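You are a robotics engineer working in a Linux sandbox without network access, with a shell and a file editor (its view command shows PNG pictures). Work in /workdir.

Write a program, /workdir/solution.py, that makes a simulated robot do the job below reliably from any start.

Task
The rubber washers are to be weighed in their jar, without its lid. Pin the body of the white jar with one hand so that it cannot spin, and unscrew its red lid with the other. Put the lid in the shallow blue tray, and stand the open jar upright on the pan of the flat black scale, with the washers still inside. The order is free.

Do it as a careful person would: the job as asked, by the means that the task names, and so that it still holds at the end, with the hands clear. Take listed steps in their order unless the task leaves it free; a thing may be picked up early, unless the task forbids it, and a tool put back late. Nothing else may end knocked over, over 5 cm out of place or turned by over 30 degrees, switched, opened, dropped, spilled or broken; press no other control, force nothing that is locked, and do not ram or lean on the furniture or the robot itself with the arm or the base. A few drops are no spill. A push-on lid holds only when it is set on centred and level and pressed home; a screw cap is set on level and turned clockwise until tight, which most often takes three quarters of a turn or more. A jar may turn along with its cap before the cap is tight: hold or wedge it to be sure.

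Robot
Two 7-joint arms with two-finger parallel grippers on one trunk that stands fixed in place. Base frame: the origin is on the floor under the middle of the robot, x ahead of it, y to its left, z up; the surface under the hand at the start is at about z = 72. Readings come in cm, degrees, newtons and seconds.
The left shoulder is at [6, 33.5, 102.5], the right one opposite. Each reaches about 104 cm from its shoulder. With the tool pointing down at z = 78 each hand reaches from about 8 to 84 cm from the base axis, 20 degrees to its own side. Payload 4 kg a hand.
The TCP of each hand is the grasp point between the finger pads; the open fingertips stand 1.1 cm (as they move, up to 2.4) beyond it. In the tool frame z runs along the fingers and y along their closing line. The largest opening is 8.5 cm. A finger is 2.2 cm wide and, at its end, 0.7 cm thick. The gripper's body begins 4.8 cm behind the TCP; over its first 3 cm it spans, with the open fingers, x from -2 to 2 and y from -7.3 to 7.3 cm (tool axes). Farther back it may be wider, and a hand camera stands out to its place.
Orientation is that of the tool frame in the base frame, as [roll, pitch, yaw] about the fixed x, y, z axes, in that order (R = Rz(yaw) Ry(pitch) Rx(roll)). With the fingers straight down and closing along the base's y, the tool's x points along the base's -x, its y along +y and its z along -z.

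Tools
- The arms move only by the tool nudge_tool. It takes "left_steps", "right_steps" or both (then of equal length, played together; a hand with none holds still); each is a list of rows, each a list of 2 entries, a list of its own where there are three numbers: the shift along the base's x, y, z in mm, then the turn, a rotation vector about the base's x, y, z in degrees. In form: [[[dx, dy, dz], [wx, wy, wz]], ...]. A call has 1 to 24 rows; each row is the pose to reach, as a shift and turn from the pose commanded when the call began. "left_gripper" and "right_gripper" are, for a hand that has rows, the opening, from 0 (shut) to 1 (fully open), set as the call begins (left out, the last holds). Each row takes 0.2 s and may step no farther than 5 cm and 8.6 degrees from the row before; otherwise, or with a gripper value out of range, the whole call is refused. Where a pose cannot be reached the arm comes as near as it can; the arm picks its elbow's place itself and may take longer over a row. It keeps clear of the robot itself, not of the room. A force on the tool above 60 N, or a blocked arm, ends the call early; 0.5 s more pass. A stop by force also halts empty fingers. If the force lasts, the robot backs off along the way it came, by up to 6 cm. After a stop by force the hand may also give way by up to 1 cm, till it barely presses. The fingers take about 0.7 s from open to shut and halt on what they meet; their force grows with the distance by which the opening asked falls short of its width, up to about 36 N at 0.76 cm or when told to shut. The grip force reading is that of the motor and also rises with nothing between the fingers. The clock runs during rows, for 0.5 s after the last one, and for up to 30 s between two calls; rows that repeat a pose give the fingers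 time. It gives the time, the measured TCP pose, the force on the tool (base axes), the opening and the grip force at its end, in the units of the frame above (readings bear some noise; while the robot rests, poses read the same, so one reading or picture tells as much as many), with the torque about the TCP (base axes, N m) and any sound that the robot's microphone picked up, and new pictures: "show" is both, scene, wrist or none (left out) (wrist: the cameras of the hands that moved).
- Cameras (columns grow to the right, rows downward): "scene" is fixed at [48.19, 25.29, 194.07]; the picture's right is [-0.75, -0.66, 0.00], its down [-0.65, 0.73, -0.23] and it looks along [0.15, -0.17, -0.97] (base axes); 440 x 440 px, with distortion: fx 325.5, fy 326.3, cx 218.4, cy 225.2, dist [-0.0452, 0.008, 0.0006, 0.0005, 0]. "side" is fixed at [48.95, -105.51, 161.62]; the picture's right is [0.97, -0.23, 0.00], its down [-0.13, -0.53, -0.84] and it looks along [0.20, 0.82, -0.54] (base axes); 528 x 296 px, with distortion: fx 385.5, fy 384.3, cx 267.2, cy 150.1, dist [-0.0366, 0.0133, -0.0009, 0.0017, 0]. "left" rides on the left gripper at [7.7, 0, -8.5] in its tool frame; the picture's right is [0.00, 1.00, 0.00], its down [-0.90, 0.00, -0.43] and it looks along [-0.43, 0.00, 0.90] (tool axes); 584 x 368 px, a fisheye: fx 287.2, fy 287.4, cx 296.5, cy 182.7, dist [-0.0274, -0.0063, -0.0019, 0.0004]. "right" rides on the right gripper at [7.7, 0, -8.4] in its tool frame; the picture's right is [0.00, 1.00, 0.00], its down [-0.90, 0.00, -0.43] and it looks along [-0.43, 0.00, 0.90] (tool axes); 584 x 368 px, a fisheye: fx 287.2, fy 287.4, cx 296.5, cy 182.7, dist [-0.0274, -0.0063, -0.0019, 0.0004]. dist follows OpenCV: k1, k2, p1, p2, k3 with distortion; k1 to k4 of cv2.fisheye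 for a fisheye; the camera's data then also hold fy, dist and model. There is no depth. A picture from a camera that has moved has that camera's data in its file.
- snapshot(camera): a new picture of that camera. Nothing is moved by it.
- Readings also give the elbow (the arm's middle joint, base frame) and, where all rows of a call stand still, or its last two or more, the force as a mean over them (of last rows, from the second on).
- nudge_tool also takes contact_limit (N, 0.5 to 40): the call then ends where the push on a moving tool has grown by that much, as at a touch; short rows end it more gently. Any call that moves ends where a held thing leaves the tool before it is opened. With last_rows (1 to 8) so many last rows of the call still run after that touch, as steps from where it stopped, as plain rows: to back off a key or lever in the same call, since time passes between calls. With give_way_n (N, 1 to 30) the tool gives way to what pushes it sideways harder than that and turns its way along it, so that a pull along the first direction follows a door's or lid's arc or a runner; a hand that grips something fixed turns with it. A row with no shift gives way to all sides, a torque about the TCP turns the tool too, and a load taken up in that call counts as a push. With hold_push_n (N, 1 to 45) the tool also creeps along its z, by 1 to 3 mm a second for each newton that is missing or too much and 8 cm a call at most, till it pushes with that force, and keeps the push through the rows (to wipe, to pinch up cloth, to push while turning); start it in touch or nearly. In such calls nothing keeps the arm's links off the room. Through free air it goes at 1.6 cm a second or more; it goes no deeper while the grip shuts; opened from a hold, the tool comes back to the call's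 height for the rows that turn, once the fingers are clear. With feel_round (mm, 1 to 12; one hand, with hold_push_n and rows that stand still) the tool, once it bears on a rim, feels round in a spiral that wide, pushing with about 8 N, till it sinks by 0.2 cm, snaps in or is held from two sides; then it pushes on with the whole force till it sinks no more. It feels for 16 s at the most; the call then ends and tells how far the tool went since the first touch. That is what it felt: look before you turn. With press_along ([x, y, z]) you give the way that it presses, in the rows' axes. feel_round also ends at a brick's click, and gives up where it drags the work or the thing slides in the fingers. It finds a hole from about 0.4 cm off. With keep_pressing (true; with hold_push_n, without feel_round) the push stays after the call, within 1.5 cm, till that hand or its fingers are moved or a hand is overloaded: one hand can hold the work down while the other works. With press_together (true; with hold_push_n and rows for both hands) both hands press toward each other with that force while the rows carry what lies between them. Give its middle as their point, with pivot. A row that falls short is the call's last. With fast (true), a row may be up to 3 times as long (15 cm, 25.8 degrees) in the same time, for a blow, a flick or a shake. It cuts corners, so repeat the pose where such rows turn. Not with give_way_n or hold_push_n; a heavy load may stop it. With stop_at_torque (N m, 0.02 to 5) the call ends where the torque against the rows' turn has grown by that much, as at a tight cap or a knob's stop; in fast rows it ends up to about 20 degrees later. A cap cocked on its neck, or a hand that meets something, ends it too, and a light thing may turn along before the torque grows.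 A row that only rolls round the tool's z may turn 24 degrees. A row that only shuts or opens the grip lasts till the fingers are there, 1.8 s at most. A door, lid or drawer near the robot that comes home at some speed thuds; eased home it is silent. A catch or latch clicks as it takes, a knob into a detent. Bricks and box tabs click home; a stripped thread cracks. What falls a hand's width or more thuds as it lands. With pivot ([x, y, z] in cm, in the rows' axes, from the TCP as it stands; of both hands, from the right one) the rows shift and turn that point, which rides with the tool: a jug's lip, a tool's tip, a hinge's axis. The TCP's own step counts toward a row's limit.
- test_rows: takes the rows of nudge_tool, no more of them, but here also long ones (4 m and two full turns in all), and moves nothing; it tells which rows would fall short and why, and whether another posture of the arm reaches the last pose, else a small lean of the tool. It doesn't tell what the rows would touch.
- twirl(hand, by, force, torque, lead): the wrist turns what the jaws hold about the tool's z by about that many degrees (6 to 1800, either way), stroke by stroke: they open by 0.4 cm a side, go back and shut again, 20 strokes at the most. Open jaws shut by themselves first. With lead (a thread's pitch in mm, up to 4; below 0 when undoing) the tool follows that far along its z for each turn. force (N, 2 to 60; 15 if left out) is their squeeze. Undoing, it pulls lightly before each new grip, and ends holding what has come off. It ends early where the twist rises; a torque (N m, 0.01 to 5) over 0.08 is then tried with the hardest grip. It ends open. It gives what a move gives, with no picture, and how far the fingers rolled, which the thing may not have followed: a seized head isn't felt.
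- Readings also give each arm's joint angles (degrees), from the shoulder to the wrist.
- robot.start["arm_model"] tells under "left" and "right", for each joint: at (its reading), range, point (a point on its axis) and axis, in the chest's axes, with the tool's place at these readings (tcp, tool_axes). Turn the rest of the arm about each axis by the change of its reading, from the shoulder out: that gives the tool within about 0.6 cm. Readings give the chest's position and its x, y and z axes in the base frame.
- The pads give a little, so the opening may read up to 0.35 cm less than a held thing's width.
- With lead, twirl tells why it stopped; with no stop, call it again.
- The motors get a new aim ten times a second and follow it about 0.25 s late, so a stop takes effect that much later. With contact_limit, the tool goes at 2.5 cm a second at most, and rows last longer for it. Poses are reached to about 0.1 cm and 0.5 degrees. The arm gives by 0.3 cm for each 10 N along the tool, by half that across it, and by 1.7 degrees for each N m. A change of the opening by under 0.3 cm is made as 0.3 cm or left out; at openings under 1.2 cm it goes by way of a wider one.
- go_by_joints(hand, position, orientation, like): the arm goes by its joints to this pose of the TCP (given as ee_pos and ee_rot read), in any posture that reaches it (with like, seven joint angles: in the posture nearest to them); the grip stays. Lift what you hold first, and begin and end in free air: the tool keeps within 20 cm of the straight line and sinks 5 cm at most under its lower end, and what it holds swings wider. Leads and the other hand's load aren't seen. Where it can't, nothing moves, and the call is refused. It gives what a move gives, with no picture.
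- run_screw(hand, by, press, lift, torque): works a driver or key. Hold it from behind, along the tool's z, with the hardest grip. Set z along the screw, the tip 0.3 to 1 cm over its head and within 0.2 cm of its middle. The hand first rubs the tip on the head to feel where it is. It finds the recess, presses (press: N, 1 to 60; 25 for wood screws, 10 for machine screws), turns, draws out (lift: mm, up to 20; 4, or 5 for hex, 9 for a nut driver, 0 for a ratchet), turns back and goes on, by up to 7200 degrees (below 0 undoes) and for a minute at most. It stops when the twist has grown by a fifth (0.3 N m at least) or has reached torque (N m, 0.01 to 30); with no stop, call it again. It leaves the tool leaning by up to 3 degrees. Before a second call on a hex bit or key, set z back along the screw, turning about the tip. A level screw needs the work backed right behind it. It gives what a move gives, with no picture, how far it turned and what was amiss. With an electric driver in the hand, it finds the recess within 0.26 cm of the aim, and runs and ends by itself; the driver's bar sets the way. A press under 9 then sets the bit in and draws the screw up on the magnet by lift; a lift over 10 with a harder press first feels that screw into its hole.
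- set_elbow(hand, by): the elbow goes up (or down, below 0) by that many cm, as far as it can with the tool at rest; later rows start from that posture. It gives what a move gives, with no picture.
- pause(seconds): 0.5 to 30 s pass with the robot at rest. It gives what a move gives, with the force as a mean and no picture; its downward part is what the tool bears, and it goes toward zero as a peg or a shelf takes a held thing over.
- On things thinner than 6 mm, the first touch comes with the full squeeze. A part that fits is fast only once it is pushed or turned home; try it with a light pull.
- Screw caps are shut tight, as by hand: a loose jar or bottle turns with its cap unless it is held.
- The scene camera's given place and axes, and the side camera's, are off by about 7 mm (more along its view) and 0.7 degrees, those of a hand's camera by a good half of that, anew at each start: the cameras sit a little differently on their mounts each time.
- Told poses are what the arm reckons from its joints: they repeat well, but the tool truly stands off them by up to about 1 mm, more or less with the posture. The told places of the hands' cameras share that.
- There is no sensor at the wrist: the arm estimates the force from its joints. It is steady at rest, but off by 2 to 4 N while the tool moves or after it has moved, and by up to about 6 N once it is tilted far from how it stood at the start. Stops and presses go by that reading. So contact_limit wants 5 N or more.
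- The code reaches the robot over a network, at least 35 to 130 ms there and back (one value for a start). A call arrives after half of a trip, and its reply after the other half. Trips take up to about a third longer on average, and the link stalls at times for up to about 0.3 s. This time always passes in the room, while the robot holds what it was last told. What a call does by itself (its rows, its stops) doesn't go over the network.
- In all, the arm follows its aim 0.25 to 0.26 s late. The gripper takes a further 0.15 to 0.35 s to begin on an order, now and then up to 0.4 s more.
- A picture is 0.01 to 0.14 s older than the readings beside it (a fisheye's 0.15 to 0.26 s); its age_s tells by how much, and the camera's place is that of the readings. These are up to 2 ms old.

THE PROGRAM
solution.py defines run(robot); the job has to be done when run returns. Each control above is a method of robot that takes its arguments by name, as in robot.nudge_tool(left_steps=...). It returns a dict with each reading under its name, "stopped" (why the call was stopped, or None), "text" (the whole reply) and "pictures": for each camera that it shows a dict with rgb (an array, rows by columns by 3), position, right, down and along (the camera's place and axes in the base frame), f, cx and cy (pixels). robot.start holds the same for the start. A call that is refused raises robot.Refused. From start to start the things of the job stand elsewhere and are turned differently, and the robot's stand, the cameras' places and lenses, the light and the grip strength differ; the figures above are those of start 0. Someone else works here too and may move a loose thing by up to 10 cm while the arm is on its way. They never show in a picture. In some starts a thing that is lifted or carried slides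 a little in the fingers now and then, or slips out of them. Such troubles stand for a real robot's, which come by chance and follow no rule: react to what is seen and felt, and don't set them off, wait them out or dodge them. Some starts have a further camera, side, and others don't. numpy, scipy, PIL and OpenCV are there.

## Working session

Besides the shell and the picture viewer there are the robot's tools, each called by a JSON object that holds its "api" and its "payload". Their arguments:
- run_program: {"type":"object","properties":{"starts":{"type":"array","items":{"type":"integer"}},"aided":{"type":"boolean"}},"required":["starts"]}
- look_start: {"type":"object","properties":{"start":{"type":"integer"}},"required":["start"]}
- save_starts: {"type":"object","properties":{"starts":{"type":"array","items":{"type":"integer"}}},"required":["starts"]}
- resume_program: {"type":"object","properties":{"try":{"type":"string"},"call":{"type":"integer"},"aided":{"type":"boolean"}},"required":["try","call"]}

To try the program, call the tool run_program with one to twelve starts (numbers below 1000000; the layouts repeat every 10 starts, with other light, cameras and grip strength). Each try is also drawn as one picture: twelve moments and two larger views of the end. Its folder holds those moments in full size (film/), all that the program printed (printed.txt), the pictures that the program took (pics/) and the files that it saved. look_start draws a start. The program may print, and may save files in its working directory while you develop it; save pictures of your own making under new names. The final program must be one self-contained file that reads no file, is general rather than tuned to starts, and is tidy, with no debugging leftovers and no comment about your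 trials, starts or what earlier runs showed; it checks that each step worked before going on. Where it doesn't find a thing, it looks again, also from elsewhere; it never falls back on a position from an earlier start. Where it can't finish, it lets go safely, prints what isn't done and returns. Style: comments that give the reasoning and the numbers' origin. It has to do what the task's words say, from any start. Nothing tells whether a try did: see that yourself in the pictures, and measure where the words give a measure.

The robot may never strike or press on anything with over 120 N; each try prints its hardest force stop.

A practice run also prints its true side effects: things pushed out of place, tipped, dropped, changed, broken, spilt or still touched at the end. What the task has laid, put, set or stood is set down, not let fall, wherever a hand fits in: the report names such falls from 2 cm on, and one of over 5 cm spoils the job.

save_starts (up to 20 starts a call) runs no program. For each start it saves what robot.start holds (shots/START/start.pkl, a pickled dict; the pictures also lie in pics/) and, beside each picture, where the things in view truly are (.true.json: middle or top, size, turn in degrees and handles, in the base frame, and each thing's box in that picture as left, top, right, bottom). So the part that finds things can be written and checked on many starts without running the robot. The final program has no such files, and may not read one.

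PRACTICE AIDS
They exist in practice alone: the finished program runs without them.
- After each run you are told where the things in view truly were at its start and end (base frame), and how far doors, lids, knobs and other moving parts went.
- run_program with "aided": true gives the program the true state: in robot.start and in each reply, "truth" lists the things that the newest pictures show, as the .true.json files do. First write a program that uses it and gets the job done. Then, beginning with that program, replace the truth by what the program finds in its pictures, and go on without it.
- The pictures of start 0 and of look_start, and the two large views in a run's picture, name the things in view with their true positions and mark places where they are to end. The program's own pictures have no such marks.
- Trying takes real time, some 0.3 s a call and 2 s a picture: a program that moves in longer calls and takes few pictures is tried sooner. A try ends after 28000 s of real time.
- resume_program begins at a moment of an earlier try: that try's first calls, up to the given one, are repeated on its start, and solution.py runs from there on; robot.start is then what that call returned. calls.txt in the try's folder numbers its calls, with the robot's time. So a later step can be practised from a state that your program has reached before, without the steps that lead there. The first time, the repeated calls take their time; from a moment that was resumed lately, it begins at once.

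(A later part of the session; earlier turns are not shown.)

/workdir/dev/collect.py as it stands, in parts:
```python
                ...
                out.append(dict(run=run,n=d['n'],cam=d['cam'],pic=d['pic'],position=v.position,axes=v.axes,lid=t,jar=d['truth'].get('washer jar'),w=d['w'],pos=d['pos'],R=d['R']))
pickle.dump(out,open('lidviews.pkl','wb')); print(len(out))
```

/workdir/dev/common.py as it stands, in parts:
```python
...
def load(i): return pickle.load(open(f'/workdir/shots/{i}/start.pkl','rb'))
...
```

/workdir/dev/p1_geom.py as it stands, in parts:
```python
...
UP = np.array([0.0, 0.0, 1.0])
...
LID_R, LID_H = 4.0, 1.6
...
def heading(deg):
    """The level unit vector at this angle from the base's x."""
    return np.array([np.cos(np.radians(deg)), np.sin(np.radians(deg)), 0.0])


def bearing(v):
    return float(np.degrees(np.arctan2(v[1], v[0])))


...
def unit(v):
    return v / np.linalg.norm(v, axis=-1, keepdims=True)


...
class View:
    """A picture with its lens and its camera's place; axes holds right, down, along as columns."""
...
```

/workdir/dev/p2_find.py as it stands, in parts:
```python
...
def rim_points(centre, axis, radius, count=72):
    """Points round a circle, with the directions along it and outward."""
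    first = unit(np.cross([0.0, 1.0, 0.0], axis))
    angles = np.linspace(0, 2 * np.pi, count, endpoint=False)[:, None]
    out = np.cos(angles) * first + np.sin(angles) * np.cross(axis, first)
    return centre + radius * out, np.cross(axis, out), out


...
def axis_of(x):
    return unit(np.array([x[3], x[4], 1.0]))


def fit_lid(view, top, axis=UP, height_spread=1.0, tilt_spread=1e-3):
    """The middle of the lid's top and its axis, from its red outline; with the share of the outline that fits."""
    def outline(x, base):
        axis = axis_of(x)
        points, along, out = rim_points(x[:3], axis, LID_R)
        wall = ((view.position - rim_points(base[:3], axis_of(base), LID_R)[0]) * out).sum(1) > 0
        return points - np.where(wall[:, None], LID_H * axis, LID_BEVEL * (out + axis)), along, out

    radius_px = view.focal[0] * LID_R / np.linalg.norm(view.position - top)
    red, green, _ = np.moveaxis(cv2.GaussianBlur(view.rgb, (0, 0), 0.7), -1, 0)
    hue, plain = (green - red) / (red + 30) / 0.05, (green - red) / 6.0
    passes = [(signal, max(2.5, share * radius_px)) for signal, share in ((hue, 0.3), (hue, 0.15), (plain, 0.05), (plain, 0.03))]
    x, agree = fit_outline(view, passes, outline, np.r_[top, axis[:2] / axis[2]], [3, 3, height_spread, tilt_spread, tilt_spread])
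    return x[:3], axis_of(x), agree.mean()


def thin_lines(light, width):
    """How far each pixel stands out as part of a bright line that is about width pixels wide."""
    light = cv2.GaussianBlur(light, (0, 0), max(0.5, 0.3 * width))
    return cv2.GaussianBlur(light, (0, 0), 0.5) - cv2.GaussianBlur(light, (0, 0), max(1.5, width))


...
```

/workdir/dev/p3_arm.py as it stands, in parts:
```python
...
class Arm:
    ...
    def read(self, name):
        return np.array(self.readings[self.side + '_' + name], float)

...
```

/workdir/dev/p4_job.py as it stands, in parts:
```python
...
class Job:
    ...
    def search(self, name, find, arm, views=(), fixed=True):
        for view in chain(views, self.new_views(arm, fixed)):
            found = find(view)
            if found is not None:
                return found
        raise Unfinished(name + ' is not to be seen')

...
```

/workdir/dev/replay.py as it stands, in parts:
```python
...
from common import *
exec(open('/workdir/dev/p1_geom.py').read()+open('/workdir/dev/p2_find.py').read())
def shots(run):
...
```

```bash
cd /workdir/dev; cat > t2.py <<'E'
from replay import *
D=pickle.load(open('lidviews.pkl','rb'))
src=open('p2_find.py').read()
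a=src.index('def fit_lid'); b=src.index('def thin_lines')
base=src[a:b]
def variant(th):
    g=dict(globals())
    s=base.replace("wall = ((view.position - rim_points(base[:3], axis_of(base), LID_R)[0]) * out).sum(1) > 0","wall = (unit(view.position - rim_points(base[:3], axis_of(base), LID_R)[0]) * out).sum(1) > %s"%th)
    exec(s,g); return g['fit_lid']
P=[d for d in D if d['cam']=='right' and not d['lid']['tilt'] and d['lid']['centre'][2]>79 and np.linalg.norm(d['pos']-d['lid']['centre'])<4 and abs(d['lid']['centre'][0]-d['jar']['centre'][0])<0.1]
print(len(P))
rng=np.random.default_rng(0)
for th in (0,0.2,0.35,0.45,0.55):
    f=variant(th); E=[]
    for d in P:
        v=View(d['pic'],d['position'],d['axes']); T=np.array(d['lid']['centre'])+[0,0,.8]
        top,ax,ag=f(v,T+rng.normal(0,.15,3),tilt_spread=0.05)
        E.append([np.hypot(*(top-T)[:2]),top[2]-T[2],np.hypot(*ax[:2]),ag, (unit(v.position-T-4*unit((v.position-T)*[1,1,0]))@unit((v.position-T)*[1,1,0]))])
    E=np.array(E); print(th,'xy',np.percentile(E[:,0],[50,90,100]).round(2),'z',np.percentile(E[:,1],[0,50,100]).round(2),'tilt',np.percentile(E[:,2],[50,90,100]).round(3),'agree',np.percentile(E[:,3],[0,10,50]).round(2),'graze',np.percentile(E[:,4],[0,50,100]).round(2))
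E
time python3 t2.py
```

```text
71
0 xy [0.26 0.43 0.61] z [-0.08  0.06  0.16] tilt [0.03  0.053 0.064] agree [0.6  0.64 0.68] graze [0.12 0.2  0.27]
0.2 xy [0.06 0.12 0.15] z [-0.04  0.09  0.17] tilt [0.011 0.015 0.023] agree [0.89 0.93 0.96] graze [0.12 0.2  0.27]
0.35 xy [0.06 0.12 0.15] z [-0.04  0.09  0.17] tilt [0.011 0.014 0.023] agree [0.93 0.96 0.97] graze [0.12 0.2  0.27]
0.45 xy [0.06 0.12 0.15] z [-0.04  0.09  0.17] tilt [0.011 0.014 0.023] agree [0.93 0.96 0.97] graze [0.12 0.2  0.27]
0.55 xy [0.06 0.12 0.15] z [-0.04  0.09  0.17] tilt [0.011 0.014 0.023] agree [0.93 0.96 0.97] graze [0.12 0.2  0.27]
real	0m22.716s
user	0m21.889s
sys	0m0.679s
```

```bash
cd /workdir/dev; cat > t3.py <<'E'
exec(open('t2.py').read().split("P=[d")[0])
rng=np.random.default_rng(0)
ok=lambda d: not d['lid']['tilt'] and d['w']>8.4
sets={'left close':[d for d in D if d['cam']=='left' and ok(d) and np.linalg.norm(d['pos']-d['lid']['centre'])<4][::2],
 'left far':[d for d in D if d['cam']=='left' and ok(d) and np.linalg.norm(d['pos']-d['lid']['centre'])>=4],
 'right far':[d for d in D if d['cam']=='right' and ok(d) and np.linalg.norm(d['pos']-d['lid']['centre'])>=4]}
for name,P in sets.items():
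  for th in (0,0.35):
    f=variant(th); E=[]
    for d in P:
        v=View(d['pic'],d['position'],d['axes']); T=np.array(d['lid']['centre'])+[0,0,.8]
        top,ax,ag=f(v,T+rng.normal(0,.15,3),tilt_spread=0.05)
        E.append([np.hypot(*(top-T)[:2]),top[2]-T[2],np.hypot(*ax[:2]),ag])
    E=np.array(E); print(name,len(P),th,'xy',np.percentile(E[:,0],[50,90,100]).round(2),'z',np.percentile(E[:,1],[0,50,100]).round(2),'tilt',np.percentile(E[:,2],[50,90,100]).round(3),'agree',np.percentile(E[:,3],[0,10,50]).round(2))
print('tilted')
f=variant(0.35)
for d in D:
    if d['cam']=='left' and (d['lid']['tilt'] or 0)>3 and d['w']>8.4 and np.linalg.norm(d['pos']-d['lid']['centre'])<16:
        v=View(d['pic'],d['position'],d['axes']); T=np.array(d['lid']['centre'])+[0,0,.8]
        fits=[f(v,T,ax,1.0,0.3) for ax in [UP] + [unit(UP + 0.45 * heading(a)) for a in range(0, 360, 60)]]
        top,ax,ag=max(fits,key=lambda f:f[2]-0.1*np.hypot(*f[1][:2]))
        print(d['run'],d['n'],round(np.linalg.norm(d['pos']-T),1),'true tilt',d['lid']['tilt'],'err',(top-.8*ax-d['lid']['centre']).round(2),'tilt',round(np.degrees(np.arccos(ax[2])),1),round(bearing(ax)),round(ag,2),'| from UP',round(np.degrees(np.arccos(fits[0][1][2])),1),round(fits[0][2],2))
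E
time python3 t3.py 2>&1 | cut -c1-170 | awk 'NR<8 || NR%2==0'
```

```text
left close 73 0 xy [0.04 0.1  0.14] z [-0.15 -0.04  0.08] tilt [0.004 0.008 0.012] agree [0.92 0.96 0.99]
left close 73 0.35 xy [0.04 0.1  0.16] z [-0.15 -0.05  0.07] tilt [0.005 0.009 0.013] agree [0.82 0.85 0.88]
left far 46 0 xy [0.07 0.18 1.03] z [-0.41  0.03  0.17] tilt [0.009 0.014 0.127] agree [0.75 0.93 0.97]
left far 46 0.35 xy [0.1  0.17 0.26] z [-0.05  0.07  0.22] tilt [0.01  0.015 0.018] agree [0.82 0.85 0.94]
right far 77 0 xy [0.11 0.19 0.24] z [-0.08  0.12  0.24] tilt [0.007 0.015 0.019] agree [0.81 0.92 0.97]
right far 77 0.35 xy [0.1  0.58 0.72] z [-0.05  0.16  0.46] tilt [0.011 0.143 0.157] agree [0.82 0.85 0.92]
tilted
016_start20 85 4.2 true tilt 33 err [-0.07 -0.05 -0.02] tilt 32.4 -107 1.0 | from UP 32.0 0.62
016_start20 140 2.0 true tilt 33 err [-0.05  0.01 -0.06] tilt 32.5 -107 0.88 | from UP 31.2 0.64
016_start21 135 12.1 true tilt 8 err [0.53 0.05 0.14] tilt 10.8 46 0.85 | from UP 10.8 0.83
016_start21 153 12.0 true tilt 8 err [0.5  0.09 0.16] tilt 10.9 46 0.83 | from UP 10.9 0.82
016_start21 171 11.9 true tilt 8 err [0.52 0.   0.14] tilt 9.9 40 0.9 | from UP 10.0 0.9
016_start21 189 12.0 true tilt 8 err [0.53 0.09 0.16] tilt 11.0 47 0.83 | from UP 11.0 0.83
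016_start21 207 12.0 true tilt 8 err [0.51 0.09 0.12] tilt 11.1 46 0.88 | from UP 11.1 0.88
016_start21 225 12.0 true tilt 8 err [0.57 0.   0.18] tilt 10.1 43 0.85 | from UP 10.2 0.85
016_start21 243 12.0 true tilt 8 err [0.49 0.07 0.13] tilt 10.8 43 0.88 | from UP 10.8 0.88
016_start21 261 12.0 true tilt 8 err [0.51 0.08 0.12] tilt 10.8 44 0.88 | from UP 10.8 0.88
016_start22 202 4.6 true tilt 23 err [-0.05  0.08  0.01] tilt 22.9 176 0.96 | from UP 22.9 0.96
016_start22 257 2.3 true tilt 23 err [0.01 0.12 0.08] tilt 23.1 179 0.86 | from UP 23.1 0.86
016_start22 277 2.1 true tilt 23 err [0.02 0.1  0.06] tilt 23.1 179 0.88 | from UP 23.1 0.88
016_start22 297 2.2 true tilt 23 err [0.02 0.12 0.06] tilt 23.0 179 0.89 | from UP 23.0 0.89
016_start22 317 2.1 true tilt 23 err [0.05 0.05 0.06] tilt 23.2 180 0.89 | from UP 23.2 0.88
016_start22 337 2.1 true tilt 23 err [0.04 0.09 0.04] tilt 23.2 180 0.93 | from UP 23.2 0.93
016_start22 357 2.2 true tilt 23 err [0.06 0.06 0.07] tilt 23.3 -179 0.88 | from UP 23.3 0.88
016_start22 377 2.1 true tilt 23 err [0.01 0.11 0.01] tilt 23.2 -178 0.89 | from UP 23.2 0.88
016_start22 397 2.1 true tilt 23 err [0.01 0.04 0.03] tilt 23.2 -178 0.9 | from UP 23.2 0.9
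016_start23 146 2.1 true tilt 147 err [ 0.    0.08 -0.04] tilt 33.3 -95 0.82 | from UP 23.8 0.4
016_start24 96 12.4 true tilt 19 err [0.23 0.46 0.17] tilt 17.6 57 1.0 | from UP 17.6 1.0
016_start24 103 12.5 true tilt 19 err [0.22 0.46 0.19] tilt 17.6 57 1.0 | from UP 17.6 1.0
016_start24 110 12.5 true tilt 19 err [0.23 0.46 0.19] tilt 17.5 58 1.0 | from UP 17.5 1.0
016_start24 117 12.5 true tilt 19 err [0.25 0.46 0.18] tilt 17.4 57 1.0 | from UP 17.4 0.99
016_start24 124 12.4 true tilt 19 err [0.26 0.46 0.18] tilt 17.3 58 1.0 | from UP 17.3 1.0
016_start24 131 12.4 true tilt 19 err [0.26 0.37 0.18] tilt 17.5 58 0.99 | from UP 17.6 0.99
016_start24 138 12.4 true tilt 19 err [0.27 0.38 0.17] tilt 17.4 58 1.0 | from UP 17.5 1.0
016_start24 145 12.4 true tilt 19 err [0.16 0.38 0.17] tilt 17.5 58 1.0 | from UP 17.5 1.0
016_start24 152 12.4 true tilt 19 err [0.14 0.4  0.18] tilt 17.6 58 1.0 | from UP 17.6 0.99
016_start24 159 12.3 true tilt 19 err [0.13 0.4  0.16] tilt 17.6 58 0.99 | from UP 17.7 0.99
016_start24 166 12.4 true tilt 19 err [0.17 0.38 0.17] tilt 17.7 58 1.0 | from UP 17.7 1.0
016_start24 173 12.4 true tilt 19 err [0.15 0.39 0.15] tilt 17.8 57 1.0 | from UP 17.8 1.0
016_start24 180 12.4 true tilt 19 err [0.14 0.4  0.16] tilt 17.7 57 0.99 | from UP 17.8 0.99
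016_start24 187 12.5 true tilt 19 err [0.17 0.38 0.15] tilt 18.0 57 1.0 | from UP 18.0 1.0
016_start24 194 12.5 true tilt 19 err [0.15 0.38 0.17] tilt 17.7 57 0.99 | from UP 17.8 0.99
real	1m6.472s
user	1m4.488s
sys	0m1.146s
```

```bash
cd /workdir; grep -n "" runs/016_start24/trace.txt | sed -n '95,135p;' | cut -c1-170; tail -30 runs/016_start24/trace.txt | cut -c1-170
```

```text
95:65 95.5 l 2 [54.1, -2.06, 80.87] [179.9, 24.9, 94.8] F [-0.7, 0.4, 0.3] w 7.96 39 q [28, 46, 5, 91, -43, 38, -87] 
96:      TRUE washer jar [54.1, -2.1, 76.3] -66.0 0
97:66 97.4 l 1 [54.01, -1.91, 80.72] [-180.0, 24.9, 94.9] F [-0.7, -1.5, 1.6] w 8.51 0 q [28, 46, 5, 91, -43, 38, -87] 
98:67 98.5 l 3 [54.06, -1.97, 83.29] [179.9, 24.9, 94.8] F [0.2, -1.1, 0.9] w 8.51 0 q [29, 44, 6, 90, -41, 41, -89] 
99:68 101.1 l 10 [54.02, -1.9, 82.89] [179.7, 24.9, 24.8] F [-1.6, 0.1, 0.2] w 8.51 0 q [25, 62, -3, 49, -17, 85, -48] 
100:  # grip lid [54.05, -1.89, 80.8] 0.94 0
101:71 104.0 l 6 [54.01, -1.9, 80.74] [179.7, 25.0, 25.0] F [-0.7, -0.7, 1.8] w 8.51 0 q [25, 64, -3, 50, -17, 83, -47] 
102:72 105.9 l 1 [54.02, -1.92, 80.76] [179.8, 24.9, 25.0] F [-1.4, 0.3, 2.5] w 8.05 38 q [25, 64, -3, 50, -17, 83, -47] 
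103:73 108.4 l 10 [54.02, -1.83, 80.85] [179.9, 24.8, 95.1] F [-1.4, -0.9, 1.3] w 8.05 39 q [28, 46, 5, 91, -43, 38, -87] 
104:      TRUE washer jar [54.0, -1.9, 76.3] -65.0 0
105:      TRUE washer jar lid [54.0, -1.9, 80.1] -145.0 0
106:74 109.4 l 2 [54.04, -1.88, 81.44] [179.9, 24.9, 95.0] F [0.1, -1.2, 0.2] w 8.05 39 q [28, 45, 5, 91, -42, 39, -88] 
107:      TRUE washer jar lid [54.1, -1.9, 80.7] -145.0 0
108:  # pull 0.01
109:76 111.4 l 2 [54.02, -1.91, 80.85] [179.9, 24.9, 95.1] F [0.3, -0.6, 0.3] w 8.05 38 q [28, 46, 5, 91, -43, 38, -87] 
110:      TRUE washer jar lid [54.1, -1.9, 80.1] -145.0 0
111:77 112.3 l 1 [54.01, -1.91, 80.82] [179.9, 24.9, 95.1] F [-0.4, 0.3, 2.5] w 8.51 0 q [28, 46, 5, 91, -43, 38, -87] 
112:78 113.5 l 3 [54.03, -1.92, 83.3] [179.9, 24.9, 95.0] F [0.0, -1.1, 1.7] w 8.51 0 q [29, 43, 6, 90, -41, 41, -89] 
113:79 115.0 l 5 [54.03, -1.91, 82.98] [179.8, 24.8, 59.7] F [-0.9, 0.2, 1.0] w 8.51 0 q [24, 52, 1, 71, -29, 63, -68] 
114:  # grip lid [54.05, -1.89, 80.89] 0.93 0.65
115:82 118.1 l 7 [54.03, -1.91, 80.15] [179.9, 24.8, 59.9] F [-0.9, -0.8, 1.5] w 8.51 0 q [24, 54, 0, 72, -29, 60, -67] 
116:83 119.8 l 1 [54.04, -1.91, 80.21] [179.8, 24.8, 59.9] F [-0.4, -1.2, 1.6] w 7.88 39 q [24, 54, 0, 72, -29, 60, -67] 
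117:      TRUE washer jar [54.0, -2.0, 76.3] -66.0 1
118:      TRUE washer jar lid [54.0, -2.0, 80.1] -145.0 1
119:84 120.9 l 2 [54.06, -1.91, 80.84] [179.9, 25.0, 59.9] F [-0.1, -0.4, 0.7] w 7.88 38 q [24, 54, 0, 72, -29, 61, -67] 
120:      TRUE washer jar lid [54.1, -2.0, 80.7] -145.0 1
121:      TRUE washer jar [54.0, -2.0, 76.3] -66.0 0
122:  # pull 0.00
123:86 124.3 l 9 [54.04, -1.88, 83.22] [180.0, 25.1, 59.9] F [-1.1, -0.3, 0.5] w 7.88 38 q [24, 52, 1, 71, -29, 63, -68] 
124:      TRUE washer jar [54.0, -2.0, 76.3] -66.0 1
125:      TRUE washer jar lid [54.1, -1.9, 83.1] -145.0 1
126:  # pull 0.00
127:88 126.2 l 1 [54.35, -1.32, 83.16] [180.0, 25.2, 59.9] F [2.0, -0.6, 1.6] w 7.88 38 q [23, 52, 1, 71, -29, 64, -68] 
128:      TRUE washer jar lid [54.4, -1.4, 83.0] -145.0 1
129:89 127.3 l 1 [54.36, -1.33, 83.26] [180.0, 25.2, 59.9] F [1.7, -0.1, 1.7] w 8.51 0 q [23, 52, 1, 71, -29, 64, -68] 
130:      TRUE washer jar lid [54.5, -1.1, 80.6] -148.0 19
131:90 129.5 l 8 [59.87, 8.21, 83.22] [-179.9, 25.3, 59.9] F [-0.9, 0.7, 0.4] w 8.51 0 q [13, 55, 2, 64, -27, 71, -61] 
132:91 130.2 l 1 [59.87, 8.22, 83.24] [-180.0, 25.2, 59.9] F [-1.0, 1.0, 0.2] w 8.51 0 q [13, 55, 2, 64, -27, 71, -61] 
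133:92 131.0 l 1 [59.87, 8.22, 83.24] [-180.0, 25.2, 59.9] F [-1.1, 0.9, 0.3] w 8.51 0 q [13, 55, 2, 64, -27, 71, -61] 
134:93 132.1 l 3 [59.89, 8.24, 92.14] [180.0, 25.0, 60.0] F [0.4, -0.1, 2.2] w 8.51 0 q [14, 50, 2, 58, -26, 82, -66] 
135:94 133.1 l 2 [57.24, 3.49, 92.69] [-179.9, 25.0, 60.0] F [-1.1, 0.3, 1.1] w 8.51 0 q [18, 47, 2, 62, -26, 78, -70] 
  # lid [54.63, -0.88, 81.55] 0.91 0.93
174 213.5 l 5 [54.64, -0.9, 83.78] [179.9, 25.1, 24.7] F [-0.6, -1.2, 0.6] w 8.51 0 q [23, 62, -6, 47, -14, 87, -48] 
  # grip lid [54.68, -0.98, 81.54] 0.24 0
177 215.9 l 3 [54.67, -0.91, 92.14] [179.9, 24.9, 24.9] F [-0.5, -0.9, 0.5] w 8.51 0 q [23, 58, -6, 40, -15, 97, -52] 
178 217.4 l 5 [57.2, 3.49, 92.66] [-179.9, 25.3, 60.0] F [-0.7, -1.6, 0.7] w 8.51 0 q [17, 47, -2, 62, -24, 78, -71] 
  # lid [54.65, -0.85, 81.53] 0.91 0.82
181 220.2 l 5 [54.65, -0.86, 83.82] [179.8, 25.2, 24.9] F [-1.3, -1.2, 2.0] w 8.51 0 q [23, 62, -6, 47, -14, 87, -48] 
  # grip lid [54.67, -0.98, 81.4] 0.19 0
184 222.6 l 3 [54.61, -0.85, 92.16] [179.8, 25.1, 25.1] F [-1.5, 0.0, 1.5] w 8.51 0 q [23, 58, -6, 41, -15, 97, -52] 
185 224.1 l 5 [57.28, 3.49, 92.68] [-179.9, 24.9, 60.0] F [-1.4, -1.4, 1.2] w 8.51 0 q [17, 47, -1, 62, -24, 78, -71] 
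  # lid [54.66, -0.89, 81.53] 0.91 0.89
188 226.9 l 5 [54.61, -0.86, 83.72] [-180.0, 25.2, 24.7] F [-0.9, -1.3, 1.2] w 8.51 0 q [23, 62, -6, 47, -14, 87, -48] 
  # grip lid [54.67, -0.96, 81.42] 0.18 0
191 229.3 l 3 [54.59, -0.92, 92.17] [179.9, 25.0, 24.8] F [-0.8, -1.2, -0.6] w 8.51 0 q [23, 58, -6, 40, -14, 97, -52] 
192 230.8 l 5 [57.24, 3.5, 92.7] [179.9, 25.1, 59.9] F [-1.0, -0.3, 2.1] w 8.51 0 q [16, 47, -2, 62, -24, 78, -71] 
  # lid [54.68, -0.86, 81.55] 0.91 0.85
195 233.6 l 5 [54.64, -0.88, 83.83] [179.8, 25.3, 24.8] F [0.3, 0.3, 2.7] w 8.51 0 q [23, 62, -6, 47, -14, 87, -48] 
  # grip lid [54.67, -0.99, 81.39] 0.21 0
198 235.6 l 1 [54.63, -0.86, 83.81] [179.9, 25.3, 25.0] F [-0.3, -0.3, 2.4] w 8.51 0 q [23, 62, -6, 47, -14, 87, -49] 
199 237.3 l 6 [54.63, -0.87, 100.14] [-180.0, 24.8, 25.1] F [-1.1, -0.9, 0.1] w 8.51 0 q [24, 58, -6, 27, -15, 110, -56] 
200 239.3 r 16 [53.93, -2.4, 76.67] [-178.9, -68.3, 59.0] F [-1.8, -1.5, 5.0] w 7.85 38 q [19, 67, 12, 122, 47, -82, -2] STOP touch
      TRUE washer jar lid [54.7, -1.1, 80.6] -148.0 19
201 241.2 r 15 [53.9, -2.36, 76.68] [-179.1, -68.3, 59.0] F [-1.5, -1.8, 5.3] w 7.85 38 q [19, 67, 12, 122, 47, -82, -2] STOP touch
202 242.0 r 1 [53.81, -2.38, 76.7] [-179.7, -68.1, 59.5] F [-1.3, -1.4, 6.0] w 7.85 38 q [19, 67, 12, 122, 47, -82, -2] 
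203 243.5 r 1 [53.79, -2.34, 76.64] [-179.7, -68.0, 59.6] F [-1.1, -1.0, 1.8] w 8.51 0 q [19, 67, 12, 122, 47, -82, -2] 
      TRUE washer jar [53.8, -2.4, 76.3] -69.0 5
      TRUE washer jar lid [62.8, 7.7, 72.8] 82.0 179
204 246.1 r 10 [51.07, -7.13, 80.59] [-179.8, -68.0, 59.6] F [-2.1, -1.3, 2.3] w 8.51 0 q [14, 62, 16, 131, 54, -86, 1] 
      TRUE washer jar lid [62.8, 7.7, 72.8] 82.0 180
205 247.2 r 3 [49.36, -10.16, 88.63] [-179.9, -68.0, 59.6] F [-1.7, -0.6, 2.1] w 8.51 0 q [11, 48, 21, 137, 64, -83, -5] 
```

```bash
cd /workdir/dev; cp -r /workdir/dev /workdir/dev_backup_016; python3 - <<'E'
import re
s=open('p2_find.py').read()
s=s.replace("""        wall = ((view.position - rim_points(base[:3], axis_of(base), LID_R)[0]) * out).sum(1) > 0
""","""        facing = (unit(view.position - rim_points(base[:3], axis_of(base), LID_R)[0]) * out).sum(1)
        wall = (facing > 0) & (facing.max() > 0.35)
""")
open('p2_find.py','w').write(s)
E
cat > t3.py <<'E'
from replay import *
D=pickle.load(open('lidviews.pkl','rb'))
rng=np.random.default_rng(0)
ok=lambda d: not d['lid']['tilt']
near=lambda d: np.linalg.norm(d['pos']-d['lid']['centre'])<4
sets={'left close':[d for d in D if d['cam']=='left' and ok(d) and near(d) and d['w']>8.4][::2],
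 'left far':[d for d in D if d['cam']=='left' and ok(d) and not near(d) and d['w']>8.4],
 'right near':[d for d in D if d['cam']=='right' and ok(d) and near(d) and abs(d['lid']['centre'][0]-d['jar']['centre'][0])<0.1],
 'right far':[d for d in D if d['cam']=='right' and ok(d) and not near(d) and d['w']>8.4]}
for name,P in sets.items():
    E=[]
    for d in P:
        v=View(d['pic'],d['position'],d['axes']); T=np.array(d['lid']['centre'])+[0,0,.8]
        top,ax,ag=fit_lid(v,T+rng.normal(0,.15,3),tilt_spread=0.1)
        E.append([np.hypot(*(top-T)[:2]),top[2]-T[2],np.hypot(*ax[:2]),ag])
    E=np.array(E); print(name,len(P),'xy',np.percentile(E[:,0],[50,90,100]).round(2),'z',np.percentile(E[:,1],[0,50,100]).round(2),'tilt',np.percentile(E[:,2],[50,90,100]).round(3),'agree',np.percentile(E[:,3],[0,10,50]).round(2))
E
python3 t3.py; grep -h "# mount" /workdir/runs/01[0-6]_*/trace.txt | python3 -c "
import sys,re,numpy as np
A=np.array([eval(re.search(r'\[.*\]',l)[0]) for l in sys.stdin]); print(len(A),A.std(0),A.min(0),A.max(0))"
```

```text
left close 73 xy [0.04 0.1  0.14] z [-0.15 -0.04  0.08] tilt [0.004 0.008 0.012] agree [0.92 0.96 0.99]
left far 46 xy [0.07 0.18 1.  ] z [-0.38  0.03  0.17] tilt [0.009 0.014 0.135] agree [0.78 0.93 0.97]
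right near 71 xy [0.06 0.12 0.15] z [-0.04  0.09  0.17] tilt [0.011 0.014 0.023] agree [0.94 0.96 0.97]
right far 77 xy [0.11 0.19 0.46] z [-0.08  0.12  0.39] tilt [0.007 0.015 0.162] agree [0.81 0.92 0.97]
81 [0.28039546 0.22186727 0.38761182] [-1.04 -0.48 -1.01] [0.69 0.55 1.29]
```

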